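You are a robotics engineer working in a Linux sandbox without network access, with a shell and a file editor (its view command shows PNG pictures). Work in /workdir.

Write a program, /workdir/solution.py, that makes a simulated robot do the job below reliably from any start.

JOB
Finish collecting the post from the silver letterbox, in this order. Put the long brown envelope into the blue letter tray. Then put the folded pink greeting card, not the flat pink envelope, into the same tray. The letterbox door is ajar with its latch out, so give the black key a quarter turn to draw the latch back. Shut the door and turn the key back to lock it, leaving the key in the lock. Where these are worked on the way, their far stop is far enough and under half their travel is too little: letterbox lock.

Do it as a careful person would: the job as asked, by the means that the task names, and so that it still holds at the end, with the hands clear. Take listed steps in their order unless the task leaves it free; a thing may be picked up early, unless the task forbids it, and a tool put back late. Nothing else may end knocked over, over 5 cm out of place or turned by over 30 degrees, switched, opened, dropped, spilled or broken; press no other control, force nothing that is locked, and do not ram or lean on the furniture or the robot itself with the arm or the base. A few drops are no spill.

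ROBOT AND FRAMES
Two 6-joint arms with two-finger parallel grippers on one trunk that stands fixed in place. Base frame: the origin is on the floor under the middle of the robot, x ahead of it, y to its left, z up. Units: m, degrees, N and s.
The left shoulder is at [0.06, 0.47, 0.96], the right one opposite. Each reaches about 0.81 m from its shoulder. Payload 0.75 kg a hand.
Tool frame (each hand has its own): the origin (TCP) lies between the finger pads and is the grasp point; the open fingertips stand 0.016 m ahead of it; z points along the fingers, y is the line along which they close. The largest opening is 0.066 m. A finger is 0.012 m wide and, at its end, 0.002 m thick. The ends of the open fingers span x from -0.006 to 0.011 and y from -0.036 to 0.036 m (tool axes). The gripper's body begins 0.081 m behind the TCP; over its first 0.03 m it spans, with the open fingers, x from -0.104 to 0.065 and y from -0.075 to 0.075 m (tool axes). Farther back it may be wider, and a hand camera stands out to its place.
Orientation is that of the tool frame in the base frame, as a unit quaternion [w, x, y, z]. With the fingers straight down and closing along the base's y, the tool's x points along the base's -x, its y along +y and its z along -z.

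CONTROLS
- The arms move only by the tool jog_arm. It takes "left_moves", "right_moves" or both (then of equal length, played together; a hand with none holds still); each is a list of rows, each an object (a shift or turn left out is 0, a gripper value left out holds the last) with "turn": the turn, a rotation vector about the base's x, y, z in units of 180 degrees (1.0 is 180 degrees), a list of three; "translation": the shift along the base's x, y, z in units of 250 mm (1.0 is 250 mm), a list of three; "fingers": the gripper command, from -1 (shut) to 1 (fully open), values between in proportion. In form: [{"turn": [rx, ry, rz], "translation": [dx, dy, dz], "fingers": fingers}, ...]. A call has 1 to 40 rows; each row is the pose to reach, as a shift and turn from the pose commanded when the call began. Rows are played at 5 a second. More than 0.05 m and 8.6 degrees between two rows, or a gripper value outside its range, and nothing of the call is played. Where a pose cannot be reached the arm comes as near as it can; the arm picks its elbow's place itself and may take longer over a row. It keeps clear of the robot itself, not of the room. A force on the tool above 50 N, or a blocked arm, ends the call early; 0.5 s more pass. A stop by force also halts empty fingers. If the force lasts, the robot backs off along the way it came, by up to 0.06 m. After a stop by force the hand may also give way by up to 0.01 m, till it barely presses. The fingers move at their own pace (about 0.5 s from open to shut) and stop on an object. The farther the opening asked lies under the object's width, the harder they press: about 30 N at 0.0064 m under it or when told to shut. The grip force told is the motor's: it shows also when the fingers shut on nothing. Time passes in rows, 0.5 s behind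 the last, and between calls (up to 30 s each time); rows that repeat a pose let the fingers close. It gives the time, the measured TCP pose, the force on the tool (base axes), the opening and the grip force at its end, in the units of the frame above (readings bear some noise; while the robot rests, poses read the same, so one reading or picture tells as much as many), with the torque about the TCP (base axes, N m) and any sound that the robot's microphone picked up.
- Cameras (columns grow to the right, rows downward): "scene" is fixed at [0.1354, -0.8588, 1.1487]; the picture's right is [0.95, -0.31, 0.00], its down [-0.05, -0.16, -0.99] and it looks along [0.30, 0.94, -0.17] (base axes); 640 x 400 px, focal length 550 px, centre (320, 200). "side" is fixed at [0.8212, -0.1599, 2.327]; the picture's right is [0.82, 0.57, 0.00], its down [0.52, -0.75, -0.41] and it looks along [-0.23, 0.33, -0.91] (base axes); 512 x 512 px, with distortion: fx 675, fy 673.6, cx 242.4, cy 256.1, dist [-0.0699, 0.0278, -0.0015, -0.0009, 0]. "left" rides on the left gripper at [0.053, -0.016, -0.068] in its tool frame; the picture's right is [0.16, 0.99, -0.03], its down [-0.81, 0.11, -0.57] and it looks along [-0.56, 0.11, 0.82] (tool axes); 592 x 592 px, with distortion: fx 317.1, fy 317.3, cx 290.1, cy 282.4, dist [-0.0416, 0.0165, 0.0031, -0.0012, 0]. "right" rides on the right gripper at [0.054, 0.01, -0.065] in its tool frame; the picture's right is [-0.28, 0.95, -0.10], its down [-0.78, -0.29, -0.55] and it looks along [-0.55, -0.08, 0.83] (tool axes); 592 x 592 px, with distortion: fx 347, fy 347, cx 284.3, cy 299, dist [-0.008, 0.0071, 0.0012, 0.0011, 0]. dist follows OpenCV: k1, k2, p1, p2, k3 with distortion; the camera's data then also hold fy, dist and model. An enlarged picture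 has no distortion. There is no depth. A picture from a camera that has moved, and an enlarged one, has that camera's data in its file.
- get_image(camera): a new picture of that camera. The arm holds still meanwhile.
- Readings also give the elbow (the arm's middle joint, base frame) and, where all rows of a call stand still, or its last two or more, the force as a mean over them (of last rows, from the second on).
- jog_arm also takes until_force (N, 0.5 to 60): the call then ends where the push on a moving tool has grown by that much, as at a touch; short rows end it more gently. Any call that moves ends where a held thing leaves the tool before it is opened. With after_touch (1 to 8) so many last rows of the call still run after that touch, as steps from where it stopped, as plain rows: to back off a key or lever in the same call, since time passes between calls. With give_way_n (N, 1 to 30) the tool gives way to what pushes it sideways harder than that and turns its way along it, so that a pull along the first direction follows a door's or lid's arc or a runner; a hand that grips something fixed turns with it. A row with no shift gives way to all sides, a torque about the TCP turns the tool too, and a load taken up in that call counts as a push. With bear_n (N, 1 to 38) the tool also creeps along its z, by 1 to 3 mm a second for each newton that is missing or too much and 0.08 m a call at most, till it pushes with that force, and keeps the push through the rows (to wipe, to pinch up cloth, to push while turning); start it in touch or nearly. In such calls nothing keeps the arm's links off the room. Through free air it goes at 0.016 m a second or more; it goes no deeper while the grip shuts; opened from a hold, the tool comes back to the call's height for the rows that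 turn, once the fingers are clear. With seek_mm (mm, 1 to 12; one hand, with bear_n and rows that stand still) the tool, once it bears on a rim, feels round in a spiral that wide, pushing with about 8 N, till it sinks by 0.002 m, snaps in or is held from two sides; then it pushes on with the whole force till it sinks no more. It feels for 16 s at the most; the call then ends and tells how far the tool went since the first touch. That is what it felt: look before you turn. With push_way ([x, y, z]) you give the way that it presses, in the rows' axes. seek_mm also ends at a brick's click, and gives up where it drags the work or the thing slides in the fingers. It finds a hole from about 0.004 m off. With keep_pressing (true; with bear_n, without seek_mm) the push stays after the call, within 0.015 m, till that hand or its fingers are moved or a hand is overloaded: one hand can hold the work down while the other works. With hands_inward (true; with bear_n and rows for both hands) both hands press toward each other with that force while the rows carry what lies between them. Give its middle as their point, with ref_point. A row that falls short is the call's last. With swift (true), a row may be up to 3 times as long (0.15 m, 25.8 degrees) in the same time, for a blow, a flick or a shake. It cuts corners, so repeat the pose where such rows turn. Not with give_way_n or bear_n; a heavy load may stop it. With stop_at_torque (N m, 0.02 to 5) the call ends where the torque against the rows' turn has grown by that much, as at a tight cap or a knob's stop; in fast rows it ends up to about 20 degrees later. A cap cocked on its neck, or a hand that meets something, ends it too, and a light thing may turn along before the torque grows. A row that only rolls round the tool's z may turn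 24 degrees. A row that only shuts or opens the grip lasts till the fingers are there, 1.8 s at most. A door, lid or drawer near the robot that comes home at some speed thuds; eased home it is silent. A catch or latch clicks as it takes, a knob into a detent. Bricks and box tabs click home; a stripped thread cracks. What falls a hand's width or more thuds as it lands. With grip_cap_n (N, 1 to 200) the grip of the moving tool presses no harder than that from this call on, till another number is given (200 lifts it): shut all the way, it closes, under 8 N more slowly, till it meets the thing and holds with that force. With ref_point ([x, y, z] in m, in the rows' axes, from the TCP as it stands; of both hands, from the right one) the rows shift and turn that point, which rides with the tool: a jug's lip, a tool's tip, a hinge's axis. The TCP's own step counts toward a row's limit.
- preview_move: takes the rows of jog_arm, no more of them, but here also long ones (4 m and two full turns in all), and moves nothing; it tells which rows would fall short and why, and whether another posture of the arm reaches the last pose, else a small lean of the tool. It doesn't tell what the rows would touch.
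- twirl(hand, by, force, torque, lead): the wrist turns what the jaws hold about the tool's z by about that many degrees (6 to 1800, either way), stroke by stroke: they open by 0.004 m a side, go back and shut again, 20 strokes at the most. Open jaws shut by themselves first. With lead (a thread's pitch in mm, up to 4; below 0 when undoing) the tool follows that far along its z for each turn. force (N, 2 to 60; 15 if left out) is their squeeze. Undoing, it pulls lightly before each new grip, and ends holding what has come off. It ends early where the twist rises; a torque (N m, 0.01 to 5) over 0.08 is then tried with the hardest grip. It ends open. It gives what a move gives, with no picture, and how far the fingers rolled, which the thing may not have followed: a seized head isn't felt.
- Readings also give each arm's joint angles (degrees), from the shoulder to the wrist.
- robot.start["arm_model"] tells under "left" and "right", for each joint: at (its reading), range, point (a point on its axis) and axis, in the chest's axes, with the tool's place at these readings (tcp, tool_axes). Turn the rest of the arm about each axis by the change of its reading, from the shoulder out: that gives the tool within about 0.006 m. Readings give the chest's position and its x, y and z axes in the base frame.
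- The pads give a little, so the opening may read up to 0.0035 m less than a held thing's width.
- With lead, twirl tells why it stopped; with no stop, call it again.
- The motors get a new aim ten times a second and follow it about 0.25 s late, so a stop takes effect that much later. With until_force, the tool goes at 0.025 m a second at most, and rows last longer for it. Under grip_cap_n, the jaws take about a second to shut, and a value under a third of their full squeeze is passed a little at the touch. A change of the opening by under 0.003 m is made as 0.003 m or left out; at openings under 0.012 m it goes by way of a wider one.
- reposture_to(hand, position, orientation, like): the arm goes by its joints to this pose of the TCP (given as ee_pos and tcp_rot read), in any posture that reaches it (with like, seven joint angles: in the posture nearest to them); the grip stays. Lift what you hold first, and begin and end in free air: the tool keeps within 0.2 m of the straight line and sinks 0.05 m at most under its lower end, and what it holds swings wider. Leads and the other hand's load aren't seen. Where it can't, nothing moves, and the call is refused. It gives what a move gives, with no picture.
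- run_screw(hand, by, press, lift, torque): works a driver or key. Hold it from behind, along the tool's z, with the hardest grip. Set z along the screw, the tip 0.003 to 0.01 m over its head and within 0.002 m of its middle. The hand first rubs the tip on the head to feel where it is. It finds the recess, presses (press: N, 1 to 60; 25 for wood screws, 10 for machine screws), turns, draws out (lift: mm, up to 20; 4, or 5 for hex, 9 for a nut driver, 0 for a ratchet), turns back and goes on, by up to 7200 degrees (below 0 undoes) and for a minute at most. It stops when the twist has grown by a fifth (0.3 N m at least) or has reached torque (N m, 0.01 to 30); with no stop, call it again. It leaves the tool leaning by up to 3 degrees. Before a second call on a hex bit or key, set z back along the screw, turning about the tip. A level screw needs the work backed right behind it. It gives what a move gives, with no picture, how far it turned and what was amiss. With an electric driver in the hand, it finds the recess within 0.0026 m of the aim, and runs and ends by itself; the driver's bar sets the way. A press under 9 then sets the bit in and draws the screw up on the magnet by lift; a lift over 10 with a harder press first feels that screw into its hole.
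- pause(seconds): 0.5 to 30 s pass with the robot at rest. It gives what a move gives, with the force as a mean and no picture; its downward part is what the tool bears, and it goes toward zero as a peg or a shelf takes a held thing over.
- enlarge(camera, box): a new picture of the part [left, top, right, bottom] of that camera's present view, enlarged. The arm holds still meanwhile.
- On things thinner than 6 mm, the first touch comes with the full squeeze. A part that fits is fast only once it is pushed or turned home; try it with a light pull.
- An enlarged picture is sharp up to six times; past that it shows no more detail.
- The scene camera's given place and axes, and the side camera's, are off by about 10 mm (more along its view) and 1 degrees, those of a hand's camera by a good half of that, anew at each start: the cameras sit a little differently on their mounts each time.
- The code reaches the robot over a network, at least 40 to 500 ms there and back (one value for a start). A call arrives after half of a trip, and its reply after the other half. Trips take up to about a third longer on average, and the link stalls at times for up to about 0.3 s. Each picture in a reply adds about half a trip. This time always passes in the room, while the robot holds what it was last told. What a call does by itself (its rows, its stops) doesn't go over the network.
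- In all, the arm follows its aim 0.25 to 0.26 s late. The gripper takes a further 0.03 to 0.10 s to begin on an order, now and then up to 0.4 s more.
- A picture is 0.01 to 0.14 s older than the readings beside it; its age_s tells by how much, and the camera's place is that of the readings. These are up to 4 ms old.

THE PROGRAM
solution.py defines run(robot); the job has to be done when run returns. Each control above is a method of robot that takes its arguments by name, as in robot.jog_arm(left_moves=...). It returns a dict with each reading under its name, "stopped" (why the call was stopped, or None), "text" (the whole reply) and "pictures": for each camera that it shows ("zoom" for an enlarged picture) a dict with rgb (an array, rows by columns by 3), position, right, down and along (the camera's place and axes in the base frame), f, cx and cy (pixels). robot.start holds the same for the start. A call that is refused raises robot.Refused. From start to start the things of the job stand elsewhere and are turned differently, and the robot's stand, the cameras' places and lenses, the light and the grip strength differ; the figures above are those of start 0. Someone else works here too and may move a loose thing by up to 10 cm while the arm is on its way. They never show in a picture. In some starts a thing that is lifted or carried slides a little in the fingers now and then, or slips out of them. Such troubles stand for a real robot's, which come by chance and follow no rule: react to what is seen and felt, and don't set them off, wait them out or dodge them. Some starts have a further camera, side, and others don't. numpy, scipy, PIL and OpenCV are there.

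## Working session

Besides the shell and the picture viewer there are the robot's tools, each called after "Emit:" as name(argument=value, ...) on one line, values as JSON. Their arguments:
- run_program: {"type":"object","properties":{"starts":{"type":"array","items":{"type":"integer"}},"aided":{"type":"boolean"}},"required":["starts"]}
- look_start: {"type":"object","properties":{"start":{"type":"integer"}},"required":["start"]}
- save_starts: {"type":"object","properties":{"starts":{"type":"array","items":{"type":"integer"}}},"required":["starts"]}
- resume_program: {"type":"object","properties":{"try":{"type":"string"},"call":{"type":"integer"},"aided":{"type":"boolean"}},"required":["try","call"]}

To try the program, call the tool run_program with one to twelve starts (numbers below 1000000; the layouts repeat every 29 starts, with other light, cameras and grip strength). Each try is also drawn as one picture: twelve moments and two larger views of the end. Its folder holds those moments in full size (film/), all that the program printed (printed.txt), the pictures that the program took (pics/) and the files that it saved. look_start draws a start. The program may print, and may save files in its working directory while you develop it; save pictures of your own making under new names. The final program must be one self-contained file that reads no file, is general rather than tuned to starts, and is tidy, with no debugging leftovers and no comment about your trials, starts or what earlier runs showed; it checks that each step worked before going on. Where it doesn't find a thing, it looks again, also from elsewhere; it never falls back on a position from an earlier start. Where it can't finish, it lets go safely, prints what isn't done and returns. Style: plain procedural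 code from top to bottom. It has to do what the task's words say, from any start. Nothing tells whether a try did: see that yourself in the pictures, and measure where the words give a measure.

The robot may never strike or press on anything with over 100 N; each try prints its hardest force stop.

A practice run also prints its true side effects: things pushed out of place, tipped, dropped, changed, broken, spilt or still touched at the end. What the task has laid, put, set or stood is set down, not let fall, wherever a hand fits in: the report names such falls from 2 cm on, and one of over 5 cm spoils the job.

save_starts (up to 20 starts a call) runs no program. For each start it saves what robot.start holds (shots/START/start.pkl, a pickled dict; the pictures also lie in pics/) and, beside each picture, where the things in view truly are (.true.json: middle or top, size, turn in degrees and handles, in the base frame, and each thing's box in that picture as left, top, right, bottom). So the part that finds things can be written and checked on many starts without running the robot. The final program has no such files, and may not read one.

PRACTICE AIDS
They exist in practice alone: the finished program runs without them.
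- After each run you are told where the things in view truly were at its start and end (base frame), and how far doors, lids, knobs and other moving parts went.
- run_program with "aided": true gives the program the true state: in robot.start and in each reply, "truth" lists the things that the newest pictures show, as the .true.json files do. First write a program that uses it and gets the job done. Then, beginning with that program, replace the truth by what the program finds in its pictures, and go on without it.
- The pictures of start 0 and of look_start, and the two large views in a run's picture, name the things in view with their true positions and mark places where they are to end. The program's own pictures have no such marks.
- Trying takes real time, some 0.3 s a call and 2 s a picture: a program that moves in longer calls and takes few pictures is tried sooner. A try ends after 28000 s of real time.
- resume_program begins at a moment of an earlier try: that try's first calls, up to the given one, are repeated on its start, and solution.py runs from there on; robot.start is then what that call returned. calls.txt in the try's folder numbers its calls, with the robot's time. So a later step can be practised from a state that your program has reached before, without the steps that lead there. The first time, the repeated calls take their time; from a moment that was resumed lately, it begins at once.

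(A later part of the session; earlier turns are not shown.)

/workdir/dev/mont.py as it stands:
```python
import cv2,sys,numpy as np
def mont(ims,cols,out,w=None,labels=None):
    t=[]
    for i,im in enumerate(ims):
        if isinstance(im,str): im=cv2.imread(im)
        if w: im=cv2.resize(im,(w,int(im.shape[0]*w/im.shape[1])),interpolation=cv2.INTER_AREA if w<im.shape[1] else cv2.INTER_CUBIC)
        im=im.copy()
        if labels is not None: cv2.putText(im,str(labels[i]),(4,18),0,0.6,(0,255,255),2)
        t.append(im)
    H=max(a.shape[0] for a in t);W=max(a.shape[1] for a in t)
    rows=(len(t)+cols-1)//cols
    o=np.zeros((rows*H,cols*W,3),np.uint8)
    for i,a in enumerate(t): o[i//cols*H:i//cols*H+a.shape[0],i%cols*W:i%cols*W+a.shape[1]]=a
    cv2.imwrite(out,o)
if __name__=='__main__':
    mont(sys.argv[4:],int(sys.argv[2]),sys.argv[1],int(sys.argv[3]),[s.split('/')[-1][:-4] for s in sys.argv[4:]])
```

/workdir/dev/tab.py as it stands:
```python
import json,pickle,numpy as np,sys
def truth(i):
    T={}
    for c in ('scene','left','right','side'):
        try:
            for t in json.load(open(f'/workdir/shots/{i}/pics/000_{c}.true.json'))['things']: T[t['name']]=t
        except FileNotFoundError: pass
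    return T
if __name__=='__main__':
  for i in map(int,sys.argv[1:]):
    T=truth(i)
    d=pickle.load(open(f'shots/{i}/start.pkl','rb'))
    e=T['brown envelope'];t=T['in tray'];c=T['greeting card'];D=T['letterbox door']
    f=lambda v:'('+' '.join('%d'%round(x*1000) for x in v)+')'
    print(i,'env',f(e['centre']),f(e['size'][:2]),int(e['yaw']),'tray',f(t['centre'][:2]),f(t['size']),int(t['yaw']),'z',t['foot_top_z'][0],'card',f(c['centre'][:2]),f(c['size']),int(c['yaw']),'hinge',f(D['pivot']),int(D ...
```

```bash
cd /workdir && wc -l src/*.py dev/x.py dev/lib.py && cat src/p1_arm.py
```

```text
  282 src/p1_arm.py
  119 src/p2_shapes.py
  300 src/p3_see.py
  128 src/p4_things.py
  252 src/p5_plan.py
  217 src/p6_post.py
   14 src/p9_run.py
   29 dev/x.py
   54 dev/lib.py
 1395 total
"""Put the brown envelope and the pink card into the blue tray, then shut and lock the letterbox.

Poses are 4 x 4 matrices, lengths are metres and angles degrees.
"""
import itertools

import cv2
import numpy as np
from scipy.optimize import least_squares
from scipy.spatial.distance import cdist
from scipy.spatial.transform import Rotation

# ---------------------------------------------------------------- frames

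X, Y, Z = 0, 1, 2


def turn(axis, degrees):
    """Rotation about a coordinate axis; an array of angles gives an array of poses."""
    angle = np.radians(degrees)
    pose = np.tile(np.eye(4), np.shape(angle) + (1, 1))
    i, j = (axis + 1) % 3, (axis + 2) % 3
    pose[..., i, i] = pose[..., j, j] = np.cos(angle)
    pose[..., j, i] = np.sin(angle)
    pose[..., i, j] = -pose[..., j, i]
    return pose


def shift(x=0.0, y=0.0, z=0.0):
    offset = np.stack(np.broadcast_arrays(x, y, z), axis=-1)
    pose = np.tile(np.eye(4), offset.shape[:-1] + (1, 1))
    pose[..., :3, 3] = offset
    return pose


def nudge(six):
    """Pose from a shift and a rotation vector in radians."""
    pose = np.eye(4)
    pose[:3, :3] = cv2.Rodrigues(np.array(six[3:], float))[0]
    pose[:3, 3] = six[:3]
    return pose


def inverse(pose):
    return np.linalg.inv(pose)


def apply(pose, points):
    return np.asarray(points, float) @ pose[:3, :3].T + pose[:3, 3]


def heading(vector):
    return np.degrees(np.arctan2(vector[1], vector[0]))


def wrap(degrees, period=360):
    return (degrees + period / 2) % period - period / 2


def difference(start, end):
    """Shift and rotation vector, in base axes, that lead from one pose to another."""
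    rotation = Rotation.from_matrix(end[:3, :3] @ start[:3, :3].T)
    return end[:3, 3] - start[:3, 3], rotation.as_rotvec(degrees=True)


def between(start, end, step=0.015):
    """Poses along the straight way from start (left out) to end."""
    move, spin = difference(start, end)
    count = int(max(np.linalg.norm(move) / step, np.linalg.norm(spin) / 6)) + 1
    poses = np.tile(start, (count, 1, 1))
    part = np.arange(1, count + 1)[:, None] / count
    poses[:, :3, :3] = Rotation.from_rotvec(part * spin, degrees=True).as_matrix() @ start[:3, :3]
    poses[:, :3, 3] += part * move
    return poses


def pointing(yaw, pitch, roll):
    """Tool orientation: fingers heading yaw, dipped by pitch; at roll 0 the camera hangs below."""
    return turn(Z, yaw) @ turn(Y, 90 + np.asarray(pitch)) @ turn(Z, roll)


# ---------------------------------------------------------------- kinematics

HANDS = ("left", "right")
OTHER = {"left": "right", "right": "left"}
SHOULDER = {"left": np.array([0.06, 0.47, 0.96]), "right": np.array([0.06, -0.47, 0.96])}
JOINT_SIGN = {"left": np.array([-1, 1, 1, -1, 1, -1]), "right": np.ones(6)}
UPPER_ARM, FOREARM, WRIST_TO_TCP, ELBOW_OFFSET = 0.3059, 0.3, 0.1997, 11.23
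JOINT_LOW = np.array([-170, -75, 22, -171, -102, -171])
JOINT_HIGH = np.array([170, 69, 165, 171, 123, 171])
FULL_OPENING = 0.066
PADS = np.array([0.0025, 0, 0.013])  # where the fingers pinch, in the tool frame


def link_poses(hand, joints):
    """Frames of upper arm (at the shoulder), forearm (at the elbow) and tool; z runs along each."""
    q = np.moveaxis(np.asarray(joints, float), -1, 0)
    upper = shift(*SHOULDER[hand]) @ turn(Z, q[0]) @ turn(Y, q[1] + ELBOW_OFFSET)
    fore = upper @ shift(z=UPPER_ARM) @ turn(Y, q[2] - ELBOW_OFFSET)
    wrist = fore @ shift(z=FOREARM) @ turn(Z, q[3]) @ turn(Y, q[4]) @ turn(Z, q[5])
    return upper, fore, wrist @ shift(z=WRIST_TO_TCP)


def tool_pose(hand, joints):
    return link_poses(hand, joints)[2]


def joints_for(hand, poses, bend):
    """Joint angles for tool poses, with the wrist bent the way of bend (+1 or -1)."""
    wrist = poses[..., :3, 3] - WRIST_TO_TCP * poses[..., :3, 2] - SHOULDER[hand]
    x, y, z = np.moveaxis(wrist, -1, 0)
    cosine = (x * x + y * y + z * z - UPPER_ARM**2 - FOREARM**2) / (2 * UPPER_ARM * FOREARM)
    elbow = np.arccos(np.clip(cosine, -1, 0.985))
    lean = np.arctan2(np.hypot(x, y), z)
    lean = lean - np.arctan2(FOREARM * np.sin(elbow), UPPER_ARM + FOREARM * np.cos(elbow))
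    waist, lean, elbow = np.degrees([np.arctan2(y, x), lean, elbow])
    m = turn(Y, -lean - elbow) @ turn(Z, -waist) @ poses
    angles = np.degrees([np.arctan2(bend * m[..., 1, 2], bend * m[..., 0, 2]),
                         bend * np.arccos(np.clip(m[..., 2, 2], -1, 1)),
                         np.arctan2(bend * m[..., 2, 1], -bend * m[..., 2, 0])])
    return np.stack([waist, lean - ELBOW_OFFSET, elbow + ELBOW_OFFSET, *angles], axis=-1)


# ---------------------------------------------------------------- moving

# Each arm's true joint angles are those that it reads plus an offset, which the cameras measure.
arms = {hand: {"offset": np.zeros(6), "trim": np.zeros(6)} for hand in HANDS}


def set_offset(hand, offset):
    joints = arms[hand]["read"] + offset
    arms[hand].update(offset=offset, joints=joints, pose=tool_pose(hand, joints))


def take_readings(reply):
    for hand in HANDS:
        w, x, y, z = reply[hand + "_tcp_rot"]
        pose = shift(*reply[hand + "_ee_pos"])
        pose[:3, :3] = Rotation.from_quat([x, y, z, w]).as_matrix()
        joints = np.delete(reply[hand + "_joint angles"], 2) * JOINT_SIGN[hand]
        finer = joints_for(hand, pose, 1 if joints[4] > 0 else -1)
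        arms[hand].update(opening=reply[hand + "_grip_width"],
                          read=finer if np.abs(finer - joints).max() < 0.7 else joints)
        set_offset(hand, arms[hand]["offset"])


def command_for(hand, joints, way):
    """The command that brings the soft joints to these angles, moving each the given way."""
    load = 0.4 + 4.0 * np.sin(np.radians(joints[1] + joints[2]))
    load += 6.6 * np.sin(np.radians(joints[1] + ELBOW_OFFSET))
    sag = np.array([0, 0.17 + 0.159 * load, 0.3, 0, 0.17, 0])
    friction = np.array([0.14, 0.44 + 0.089 * abs(load), 0.42, 0.15, 0.27, 0.1])
    return joints - arms[hand]["offset"] - arms[hand]["trim"] - sag + way * friction


def reposture(robot, hand, command):
    """Go to a command by the joints. Returns whether the arm did."""
    pose = tool_pose(hand, command)
    x, y, z, w = Rotation.from_matrix(pose[:3, :3]).as_quat()
    try:
        reply = robot.reposture_to(hand=hand, position=pose[:3, 3].tolist(), orientation=[w, x, y, z],
                                   like=np.insert(command * JOINT_SIGN[hand], 2, 0).tolist())
    except robot.Refused:
        return False
    take_readings(reply)
    arms[hand]["aim"] = arms[hand]["read"] if reply["stopped"] else command
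    return not reply["stopped"]


def reset_aim(robot, hand):
    """Command the pose that the arm rests in, so that later rows count from a known pose."""
    arms[hand]["aim"] = arms[hand]["read"]
    reposture(robot, hand, command_for(hand, arms[hand]["joints"], 0))


def subdivide(hand, start, end, step, angle):
    """Joint angles from start (left out) to end, so close that the tool moves by step and angle."""
    probe = tool_pose(hand, np.linspace(start, end, 9))
    moves = np.linalg.norm(np.diff(probe[:, :3, 3], axis=0), axis=1)
    traces = np.einsum("nij,nij->n", probe[1:, :3, :3], probe[:-1, :3, :3])
    spins = np.degrees(np.arccos(np.clip((traces - 1) / 2, -1, 1)))
    count = max(8 * moves.max() / step, 8 * spins.max() / angle, np.abs(end - start).max() / angle)
    return list(np.linspace(start, end, int(count) + 2)[1:])


def play(robot, hand, commands, opening=None):
    """Send joint commands as tool rows. Returns whether all of them were played."""
    arm = arms[hand]
    for first in range(0, len(commands), 40):
        chunk, rows = commands[first:first + 40], []
        for pose in tool_pose(hand, chunk):
            move, spin = difference(tool_pose(hand, arm["aim"]), pose)
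            rows.append({"translation": (move / 0.25).tolist(), "turn": (spin / 180).tolist()})
            if opening is not None:
                rows[-1]["fingers"] = float(2 * opening / FULL_OPENING - 1)
        reply = robot.jog_arm(**{hand + "_moves": rows})
        take_readings(reply)
        arm["aim"] = chunk[-1]
        if reply["stopped"] or np.abs(arm["read"] - arm["aim"]).max() > 12:
            note("ASTRAY", arm["joints"], arm["aim"])
            reset_aim(robot, hand)
            return False
    return True


def with_wrist_flips(start, path):
    """Add corners so that the other joints rest while the wrist bends through straight."""
    corners = [start]
    for corner in path:
        last = corners[-1]
        if last[4] * corner[4] < 0:
            straight = last + (corner - last) * last[4] / (last[4] - corner[4])
            corners += [straight + [0, 0, 0, 0, np.clip(end[4], -18, 18), 0] for end in (last, corner)]
        corners.append(corner)
    return corners[1:]


def follow(robot, hand, path, step=0.035, opening=None):
    """Move through joint angles. Returns whether the move ran to its end."""
    arm = arms[hand]
    previous = resting = arm["joints"]
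    commands, way = [arm["aim"]], np.zeros(6)
    for corner in with_wrist_flips(previous, path):
        for previous in subdivide(hand, previous, corner, step, min(7.5, 3 + 200 * step)):
            moving = np.abs(previous - resting) > 0.1
            way = np.where(moving, np.sign(previous - resting), way)
            resting = np.where(moving, previous, resting)
            commands += subdivide(hand, commands[-1], command_for(hand, previous, way), 0.048, 8.3)
    return play(robot, hand, commands[1:], opening)


def straight_path(hand, joints, poses, step=0.015):
    """Joint angles that lead the tool from a posture straight through the poses."""
    way = [tool_pose(hand, joints)]
    for pose in np.reshape(poses, (-1, 4, 4)):
        way.extend(between(way[-1], pose, step))
    path = joints_for(hand, np.array(way[1:]), np.sign(joints[4]))
    return np.unwrap(np.vstack([joints, path]), period=360, axis=0)[1:]


def glide(robot, hand, poses, step=0.015, opening=None):
    path = straight_path(hand, arms[hand]["joints"], poses, step)
    return follow(robot, hand, np.clip(path, JOINT_LOW - 2, JOINT_HIGH + 1), 1.2 * step, opening)


def aimed_by_wrist(hand, pose):
    """The pose nearest to the given one at the pads that leaves shoulder and elbow at rest."""
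    wrist = apply(arms[hand]["pose"], [0, 0, -WRIST_TO_TCP])
    arm = pose[:3, :3] @ (PADS + [0, 0, WRIST_TO_TCP])
    wanted = apply(pose, PADS) - wrist
    aimed = nudge([*wrist, *np.cross(arm, wanted) / (arm @ wanted)])
    aimed[:3, :3] = aimed[:3, :3] @ pose[:3, :3]
    return aimed @ shift(z=WRIST_TO_TCP)


def pads_miss(hand, pose):
    """How far the pads lie beside and short of their place in the given pose."""
    miss = apply(inverse(arms[hand]["pose"]) @ pose, PADS) - PADS
    return np.hypot(*miss[:2]), miss[2]


def settle(robot, hand, pose, tolerance=0.002):
    """Go to a pose in free air and correct until the readings agree with it."""
    arm = arms[hand]
    for _ in range(8):
        beside, short = pads_miss(hand, pose)
        turned = np.linalg.norm(difference(arm["pose"], pose)[1])
        note("~%.0f/%.0f" % (beside * 1000, short * 1000))
        if beside > 0.008 or abs(short) > 1.5 * tolerance or turned > 4:
            goal = straight_path(hand, arm["joints"], pose)[-1]
            if not glide(robot, hand, pose):
                return False
            arm["trim"] = np.clip(arm["trim"] + 0.3 * np.clip(arm["joints"] - goal, -1, 1), -1.5, 1.5)
        elif beside > tolerance:
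            glide(robot, hand, aimed_by_wrist(hand, pose))
        else:
            break
    return np.hypot(*pads_miss(hand, pose)) < 0.005


def set_opening(robot, hand, opening):
    return play(robot, hand, [command_for(hand, arms[hand]["joints"], 0)] * 3, opening)
```

```bash
cd /workdir && cat src/p2_shapes.py src/p3_see.py
```

```text
# ---------------------------------------------------------------- shapes
# Sizes are nominal; the cameras measure the factor scene["scale"] that they are multiplied by.

STAND_TOP = np.array(list(itertools.product(np.linspace(-0.25, 0.2, 16), np.linspace(-0.62, 0.62, 40), [0.82])))
BOX_HEIGHT = 0.28
BOX_HALF = np.array([0.048, 0.103, 0.14])  # x runs into the box, y towards the hinge
BOX_HINGE = np.array([-0.0428, 0.0823, -0.003])  # from the box's middle, level with the lock
BOX_UNDER_ENVELOPE, AJAR = np.array([-0.0095, -0.028, -0.14]), 25  # first guesses for the search
ENVELOPE_LENGTH, ENVELOPE_WIDTH = 0.22, 0.115
TRAY_LENGTH, TRAY_WIDTH, TRAY_HEIGHT = 0.3305, 0.2445, 0.062
CARD_HEIGHT, CARD_WIDTH, CARD_SPREAD = 0.1415, 0.1015, 15.5

# The door's frame has its origin where the lock's axis meets the panel; x runs into the box.
DOOR_HINGE = np.array([0.002, 0.1388, 0.0])
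DOOR_EXTENT = np.array([[-0.006, -0.031, -0.121], [0.008, 0.141, 0.127]])
KEY_BOW = np.array([-0.015, 0.0, 0.0])

# The picture on the door, by how much blue light its inks take: leaves, lettering and a bouquet.
PRINT_CELL, PRINT_LEFT, PRINT_TOP, PRINT_SHADES = 0.003, 0.126, 0.0945, " .:-=+*#%@"
DOOR_PRINT = """
|+++*+#+*.                            .:-++==+|
|++++++=*                             :*+=+===|
|=++==+:=.                            ::==*+=+|
|=+=+==:--                            =---=-==|
|-==+-::                                .:.=--|
|:.:=. =                                +  :-=|
|=:-.  .                                :  -: |
|=  -                                      .- |
|   :  .                                   -  |
|      ....                                   |
|      :..                                    |
|                                             |
|                                             |
|                                             |
|                                             |
|                                             |
|        .     .     -   := .=    .* .=- .    |
|        +.    :*.:#::   =+  %:-  -*+=#+==    |
|      .:=*    .* -%-:   #:::::-. =.#:::#     |
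|      :#.-    == -*=*  .@:.::--   ++.-:=:    |
|     --#   +  -*:++=*= :%:.::--  :%*=%:++    |
|     *-#  .=+ -* :..:   #:.:.::  :@#-%-++    |
|    =*:#  +-* -#-#.:%   #:++ =*  =#+%@-*+    |
|    ...%--%:  -#.%.:%   #:++.=*  .+= #:++    |
|       =**=    . =..:   = :: :.   -: =.-:    |
|                                             |
|                          ::                 |
|                          --.                |
|                     ...::--    .            |
|                   .:--=+-==: ...            |
|                 -=--=+**+++=--:             |
|              .  :===-=*#++*+=-.: :.         |
|              .::-=*+**=**+++*+=:--:         |
|              ::=-++=##+=+++*#*=-=:          |
|              .:=-=++#**-*#**#*+--           |
|             ::-=*##+**++*+**+++=-           |
|             .--=#%#*=+*+*+**#***:           |
|             .=:*#%*-  +-:=-==+++=.          |
|            ..+=*##=: .-:+-:=++==-           |
|            :-=-++*=:.-. =*+-*=++-.          |
|           :-===++=+=== .-+-=##++-:.         |
|            :.-+*++**#*--*+-=*#+-.:.         |
|             :.:=+===%#*###++**=-            |
|             :   +==+%+=*%##-=-.             |
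|                 :.:-#*=+**+-.               |
|                      *%=+-:-.               |
|                      .+    -.               |
|                     ..:   .-.               |
|                       .                     |
|                     .-*:                    |
|                    -=#*++.                  |
|                   .-+**===                  |
|                    -=*+=-=                  |
|                   .-:+=---                  |
|                   ..:=-...                  |
|                      .                      |
"""


def box_corners(low, high):
    return np.array(list(itertools.product(*zip(low, high))))


def wall(start, end, height):
    return np.array([[*start, 0], [*end, 0], [*end, height], [*start, height]])


def tray_parts():
    """Floor and walls; the side towards +x is low between two corner stubs."""
    x, y = TRAY_LENGTH / 2, TRAY_WIDTH / 2
    rim = [(x, y - 0.025), (x, y), (-x, y), (-x, -y), (x, -y), (x, 0.025 - y)]
    walls = [wall(a, b, TRAY_HEIGHT) for a, b in zip(rim, rim[1:])]
    return walls + [box_corners((-x, -y, 0), (x, y, 0.01))]


def card_parts():
    """Two leaves standing on their lower edges; they open towards +x."""
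    x, y = CARD_WIDTH * turn(Z, CARD_SPREAD)[:2, 0]
    return [wall((-x / 2, 0), (x / 2, side * y), CARD_HEIGHT) for side in (-1, 1)]


def finger_parts(opening, whole=False):
    """The fingers' tips, or the whole fingers, in the tool frame."""
    points = [(-2.6, 0, 16), (7.3, 0, 16), (-2.6, 1.5, 16), (7.3, 1.5, 16),
              (-14.7, 3.2, -20), (12, 3.2, -20), (-12, 16.6, -20), (14.8, 16.6, -20)]
    if whole:
        points += [(-32, 4, -70), (-32, 36, -70), (22, 4, -55), (22, 34, -50)]
    points = np.array(points) / 1000 + [0, opening / 2, 0]
    return [points, points * [1, -1, 1]]


# Each shape is a list of convex parts, given by their corners.
SHAPES = {
    "envelope": [np.array([(-1, -1, 0), (1, -1, 0), (1, 1, 0), (-1, 1, 0)]) * [ENVELOPE_WIDTH, ENVELOPE_LENGTH, 0] / 2],
    "tray": tray_parts(),
    "card": card_parts(),
}


# ---------------------------------------------------------------- what is believed
# One vector holds all unknowns, with a covariance; every good sighting improves it.

JOINT_DOUBT = (0.7, 0.7, 0.7, 2.2, 1.8, 2.4)  # offsets of an arm's joints
CAMERA_DOUBT = (0.01, 0.01, 0.015, 0.014, 0.014, 0.014)  # error of a fixed camera's pose
PLACE_DOUBT = (0.1, 0.1, 0.002, 30)  # a thing's x, y, nominal height over the desk, and heading
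DOUBTS = {"room": (0.06, 0.06), "left": JOINT_DOUBT, "right": JOINT_DOUBT,
          "scene": CAMERA_DOUBT, "side": CAMERA_DOUBT,
          "envelope": PLACE_DOUBT, "tray": PLACE_DOUBT, "card": PLACE_DOUBT, "door": PLACE_DOUBT}
SLOT = {name: slice(end - len(DOUBTS[name]), end)
        for name, end in zip(DOUBTS, itertools.accumulate(map(len, DOUBTS.values())))}

belief = {"covariance": np.diag(np.concatenate(list(DOUBTS.values())) ** 2)}
belief["mean"] = np.pad([1.03, 0.71], (0, len(belief["covariance"]) - 2))  # scale and desk height first
scene = {}  # the scale, the desk's height and the poses of the things, as they are believed to be
mounts = {}  # each hand camera's pose in its tool frame


def place_of(name, values):
    scale, desk = values[SLOT["room"]]
    x, y, level, yaw = values[SLOT[name]]
    return shift(x, y, desk + scale * level) @ turn(Z, yaw)


def believe(values):
    belief["mean"] = values
    scene["scale"], scene["desk"] = values[SLOT["room"]]
    scene.update({name: place_of(name, values) for name in scene if name in SLOT})
    for hand in HANDS:
        set_offset(hand, values[SLOT[hand]])


def suppose(name, pose, level):
    """Forget where a thing was: it is now somewhere near pose, at that level over the desk."""
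    slot, values, covariance = SLOT[name], belief["mean"].copy(), belief["covariance"]
    values[slot] = *pose[:2, 3], level, heading(pose[:, 0])
    covariance[slot, :] = covariance[:, slot] = 0
    covariance[slot, slot] = np.diag(PLACE_DOUBT) ** 2
    scene[name] = pose
    believe(values)


def learn(sighting):
    """Improve the belief by a sighting. Returns False, and keeps it, if the two disagree."""
    view, name, match = sighting["view"], sighting["name"], sighting["match"]
    distance = np.linalg.norm(sighting["pose"][:3, 3] - view["pose"][:3, 3])
    blur = np.hypot(0.3, 0.001 * view["lens"][0, 0] / distance)
    weights = 1 / np.hypot(5.5 * blur, 3 * edge_misses(view, sighting["pose"], match) ** 2)
    root = np.linalg.cholesky(belief["covariance"])
    wobble = np.repeat([0.002, 0.006], 3) * (1 if view["camera"] in HANDS else 0.2)

    def misses(steps):
        values = belief["mean"] + root @ steps[6:]
        moved = dict(view, pose=camera_pose(view, values) @ nudge(steps[:6] * wobble))
        resize = np.diag([values[0] / scene["scale"]] * 3 + [1])
        return np.r_[steps, weights * edge_misses(moved, place_of(name, values) @ resize, match)]

    fit = least_squares(misses, np.zeros(len(root) + 6), method="lm", max_nfev=600)
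    note("chi%.0f" % (2 * fit.cost))
    if 2 * fit.cost > 35:
        return False
    belief["covariance"] = root @ inverse(fit.jac.T @ fit.jac)[6:, 6:] @ root.T
    believe(belief["mean"] + root @ fit.x[6:])
    return True


# ---------------------------------------------------------------- pictures

def make_view(picture, camera):
    """An undistorted picture with its camera's data."""
    rgb = np.ascontiguousarray(picture["rgb"], np.uint8)
    lens = np.array([[picture["f"], 0, picture["cx"]],
                     [0, picture.get("fy", picture["f"]), picture["cy"]], [0, 0, 1]])
    bend = np.array(picture.get("dist", np.zeros(5)), float)
    maps = cv2.initUndistortRectifyMap(lens, bend, None, lens, rgb.shape[1::-1], cv2.CV_32FC1)
    given = shift(*picture["position"])
    axes = np.transpose([picture["right"], picture["down"], picture["along"]])
    given[:3, :3] = Rotation.from_matrix(axes).as_matrix()
    view = {"camera": camera, "lens": lens, "given": given,
            "rgb": cv2.remap(rgb, *maps, cv2.INTER_LINEAR, borderMode=cv2.BORDER_REPLICATE),
            "border": cv2.remap(np.ones(rgb.shape[:2], np.uint8), *maps, cv2.INTER_NEAREST) == 0}
    view["smooth"] = cv2.GaussianBlur(view["rgb"].astype(np.float32), (0, 0), 0.9)
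    if camera in HANDS:
        view.update(read=arms[camera]["read"], opening=arms[camera]["opening"])
        mounts.setdefault(camera, inverse(tool_pose(camera, view["read"])) @ given)
    place_view(view)
    return view


def camera_pose(view, values):
    camera = view["camera"]
    if camera in HANDS:
        return tool_pose(camera, view["read"] + values[SLOT[camera]]) @ mounts[camera]
    return view["given"] @ nudge(values[SLOT[camera]])


def place_view(view):
    """Put a view where its camera is believed to have been; blank out the robot's fingers and stand."""
    view["pose"] = camera_pose(view, belief["mean"])
    view["screened"] = view["border"].copy()
    if view["camera"] in HANDS:
        view["tool"] = view["pose"] @ inverse(mounts[view["camera"]])
        view["screened"] |= grow(silhouette(view, view["tool"], finger_parts(view["opening"], whole=True)), 4)
    view["blind"] = view["screened"] | silhouette(view, np.eye(4), [STAND_TOP])


def take_view(robot, camera):
    return make_view(robot.get_image(camera=camera)["pictures"][camera], camera)


def project(view, points):
    seen = (points - view["pose"][:3, 3]) @ view["pose"][:3, :3]
    lens = view["lens"]
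    return seen[..., :2] / np.maximum(seen[..., 2:], 0.004) * lens[[0, 1], [0, 1]] + lens[:2, 2]


def rays(view, pixels):
    pixels = np.atleast_2d(pixels)
    return np.c_[pixels, np.ones(len(pixels))] @ inverse(view["lens"]).T @ view["pose"][:3, :3].T


def sample(image, pixels, outside=0.0):
    """Image values at a two-dimensional array of pixel positions."""
    return cv2.remap(image.astype(np.float32, copy=False), np.clip(pixels, -9, 9999).astype(np.float32),
                     None, cv2.INTER_LINEAR, borderValue=outside)


def grow(mask, pixels):
    disc = cv2.getStructuringElement(cv2.MORPH_ELLIPSE, (2 * pixels + 1,) * 2)
    return cv2.dilate(mask.astype(np.uint8), disc) > 0


def silhouette(view, pose, parts):
    mask = np.zeros(view["rgb"].shape[:2], np.uint8)
    for part in parts:
        ahead = apply(inverse(view["pose"]) @ pose, part)[:, 2] > -0.02
        if ahead.any():
            pixels = np.clip(project(view, apply(pose, part[ahead])), -20000, 20000)
            cv2.fillPoly(mask, [cv2.convexHull(np.round(pixels).astype(np.int32))], 1)
    return mask > 0


def outline(view, pose, parts, spacing):
    """Points of a shape that lie on its outline in the view, with the outward normals there."""
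    points, normals, hulls = [], [], []
    for part in parts:
        pixels = project(view, apply(pose, part))
        hull = cv2.convexHull(pixels.astype(np.float32), returnPoints=False).ravel()
        after = np.roll(hull, -1)
        edges = pixels[after] - pixels[hull]
        lengths = np.hypot(*edges.T) + 1e-9
        outward = edges[:, ::-1] * [1, -1] / lengths[:, None]
        hulls.append((outward, (outward * pixels[hull]).sum(axis=1)))
        counts = np.clip(lengths / spacing, 1, 150).astype(int)
        edge = np.repeat(range(len(hull)), counts)
        along = np.concatenate([(np.arange(count) + 0.5) / count for count in counts])[:, None]
        points.append(part[hull[edge]] * (1 - along) + part[after[edge]] * along)
        normals.append(outward[edge])
    points, normals = np.vstack(points), np.vstack(normals)
    beside = project(view, apply(pose, points)) + normals
    free = np.all([(beside @ outward.T > limits).any(axis=1) for outward, limits in hulls], axis=0)
    return points[free], normals[free]


def edge_misses(view, pose, match):
    """Pixels by which matched points miss their edges."""
    points, pixels, normals = match
    return ((project(view, apply(pose, points)) - pixels) * normals).sum(axis=1)


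def soften(misses, knee=1.0):
    """Residuals whose squares grow only slowly for outliers."""
    return np.sign(misses) * knee * np.sqrt(np.log1p((misses / knee) ** 2))


def fit_pose(view, match, pose, knee, noise, prior=None, steps=5):
    """Pose that best explains a match, for a thing that stands about upright.

    prior, if given, is the expected place and how far off its coordinates may be.
    """
    points, pixels, normals = match
    for _ in range(steps):
        placed = apply(pose, points)
        misses = edge_misses(view, pose, match)
        moved = project(view, placed + 1e-5 * np.eye(3)[:, None])
        slopes = (((moved - pixels) * normals).sum(axis=2) - misses).T / 1e-5
        weights = 1 / np.sqrt(1 + (misses / knee) ** 2) / noise
        rows = [np.c_[slopes, np.cross(placed - pose[:3, 3], slopes), misses] * weights[:, None],
                np.eye(6, 7) / np.array([[0.1], [0.1], [0.1], [0.5], [0.5], [0.5]]),
                np.array([[0, 0, 0, 0, 1, 0, pose[0, 2]], [0, 0, 0, -1, 0, 0, pose[1, 2]]]) / 0.04]
        if prior:
            rows.append(np.c_[np.eye(3, 6), pose[:3, 3] - prior[0]] / np.reshape(prior[1], (-1, 1)))
        rows = np.vstack(rows)
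        change = -np.linalg.lstsq(rows[:, :6], rows[:, 6], rcond=None)[0]
        pose = shift(*pose[:3, 3]) @ nudge(change) @ shift(*-pose[:3, 3]) @ pose
    return pose


def calibrate_mount(views):
    """Find a hand camera's true place from the outline of its open fingers."""
    view = dict(views[0], pose=np.eye(4))
    given = inverse(tool_pose(view["camera"], view["read"])) @ view["given"]
    light = np.mean([np.log(v["smooth"].max(axis=2) + 15) for v in views], axis=0)
    tips = finger_parts(view["opening"])
    spread = np.array([0.005] * 3 + [0.008] * 3)

    def fingers_at(error):
        return inverse(given @ nudge(error * spread))

    def refine(error):
        for reach in (24, 12, 6, 3, 1.5):
            points, normals = outline(view, fingers_at(error), tips, spacing=5)
            points, normals = points[points[:, 2] > -0.015], normals[points[:, 2] > -0.015]
            across = normals[:, None]
            line = project(view, apply(fingers_at(error), points))[:, None]
            line = line + np.arange(-reach, reach + 0.1, 0.25)[:, None] * across
            rise = sample(light, line + across) - sample(light, line - across)
            match = points, line[range(len(line)), rise.argmax(axis=1)], normals
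            weight = np.clip(rise.max(axis=1) / 0.15, 0, 1)
            error = least_squares(lambda e: np.r_[
                weight * soften(edge_misses(view, fingers_at(e), match), reach / 3), 0.7 * e], error).x
        return weight.mean(), error

    seeds = [(0, 0, 0)] + list(itertools.product((-1.5, 1.5), repeat=3))
    quality, error = max((refine(np.r_[seed, 0, 0, 0.0]) for seed in seeds), key=lambda fit: fit[0])
    mounts[view["camera"]] = given @ nudge(error * spread)
    note("mount", round(quality, 2))


# ---------------------------------------------------------------- the door

def print_template():
    rows = [[PRINT_SHADES.index(cell) for cell in row[1:-1]] for row in DOOR_PRINT.strip().split("\n")]
    return cv2.resize(np.float32(rows) / 12.5, None, fx=2, fy=2, interpolation=cv2.INTER_CUBIC)


def print_points(cells):
    """Door-frame points of template pixels (column, row)."""
    across, down = np.moveaxis((cells + 0.5) * PRINT_CELL / 2, -1, 0)
    return scene["scale"] * np.stack([0 * across, PRINT_LEFT - across, PRINT_TOP - down], axis=-1)


def flatten_door(view, door, size, margin):
    """The door's ink as seen from straight ahead, and where it can be seen."""
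    width, height = size[1] + 2 * margin, size[0] + 2 * margin
    cells = np.stack(np.meshgrid(np.arange(3 * width), np.arange(3 * height)), axis=-1)
    pixels = project(view, apply(door, print_points((cells - 1) / 3 - margin)))
    key = scene["scale"] * box_corners((-0.027, -0.013, -0.012), (0, 0.013, 0.012))
    hidden = view["blind"] | silhouette(view, door, [key])
    blue = cv2.resize(sample(view["rgb"][..., 2], pixels), (width, height), interpolation=cv2.INTER_AREA)
    seen = cv2.resize(sample(hidden, pixels, 1.0), (width, height), interpolation=cv2.INTER_AREA) == 0
    white = cv2.morphologyEx(cv2.blur(blue, (3, 3)) * seen, cv2.MORPH_DILATE, np.ones((37, 37)))
    white = cv2.GaussianBlur(white * seen, (0, 0), 8) / (cv2.GaussianBlur(np.float32(seen), (0, 0), 8) + 1e-6)
    return np.float32(np.clip(1 - blue / (white + 1), 0, 1) * seen), seen


def match_door(view, door, margin):
    """Match the door's print near a guessed pose. Returns the match and its correlation."""
    template = print_template()
    ink, seen = flatten_door(view, door, template.shape, margin)
    weight = np.float32(seen)

    def detail(image, weight, fine):
        near, wide = (cv2.GaussianBlur(image * weight, (0, 0), size)
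                      / (cv2.GaussianBlur(weight, (0, 0), size) + 1e-3) for size in (fine, 9))
        return (near - wide) * weight

    blur = 2.0 if margin > 20 else 1.0
    wanted, found = detail(template, np.ones_like(template), 0.8 * blur), detail(ink, weight, blur)
    corner = cv2.minMaxLoc(cv2.matchTemplate(found, wanted, cv2.TM_CCORR))[3]
    warp = np.float32([[1, 0, corner[0]], [0, 1, corner[1]], [0, 0, 1]])
    try:
        if margin > 20:
            quality, warp[:2] = cv2.findTransformECC(wanted, found, warp[:2].copy(), cv2.MOTION_AFFINE,
                                                     (3, 40, 1e-4), np.uint8(seen), 1)
        else:
            quality, warp = cv2.findTransformECC(wanted, found, warp, cv2.MOTION_HOMOGRAPHY,
                                                 (3, 60, 1e-5), np.uint8(seen), 1)
    except cv2.error:
        return None, 0.0
    cells = 6.0 * np.argwhere(cv2.blur(template, (5, 5))[::6, ::6] > 0.12)[:, ::-1]
    moved = cv2.perspectiveTransform(cells[None], warp)
    visible = sample(seen, moved)[0] > 0.9
    if visible.sum() < 25:
        return None, 0.0
    pixels = project(view, apply(door, print_points(moved[0, visible] - margin)))
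    points = print_points(cells[visible])
    return (points.repeat(2, axis=0), pixels.repeat(2, axis=0), np.tile(np.eye(2), (len(points), 1))), quality


def find_door(view, door):
    """The door's pose, its match and the quality of that match, starting from a guess."""
    for margin in (40, 22, 4, 4):
        match, quality = match_door(view, door, margin)
        if match is None:
            break
        door = fit_pose(view, match, door, knee=50.0, noise=6.0 if margin > 20 else 1.5)
    return door, match, quality
```

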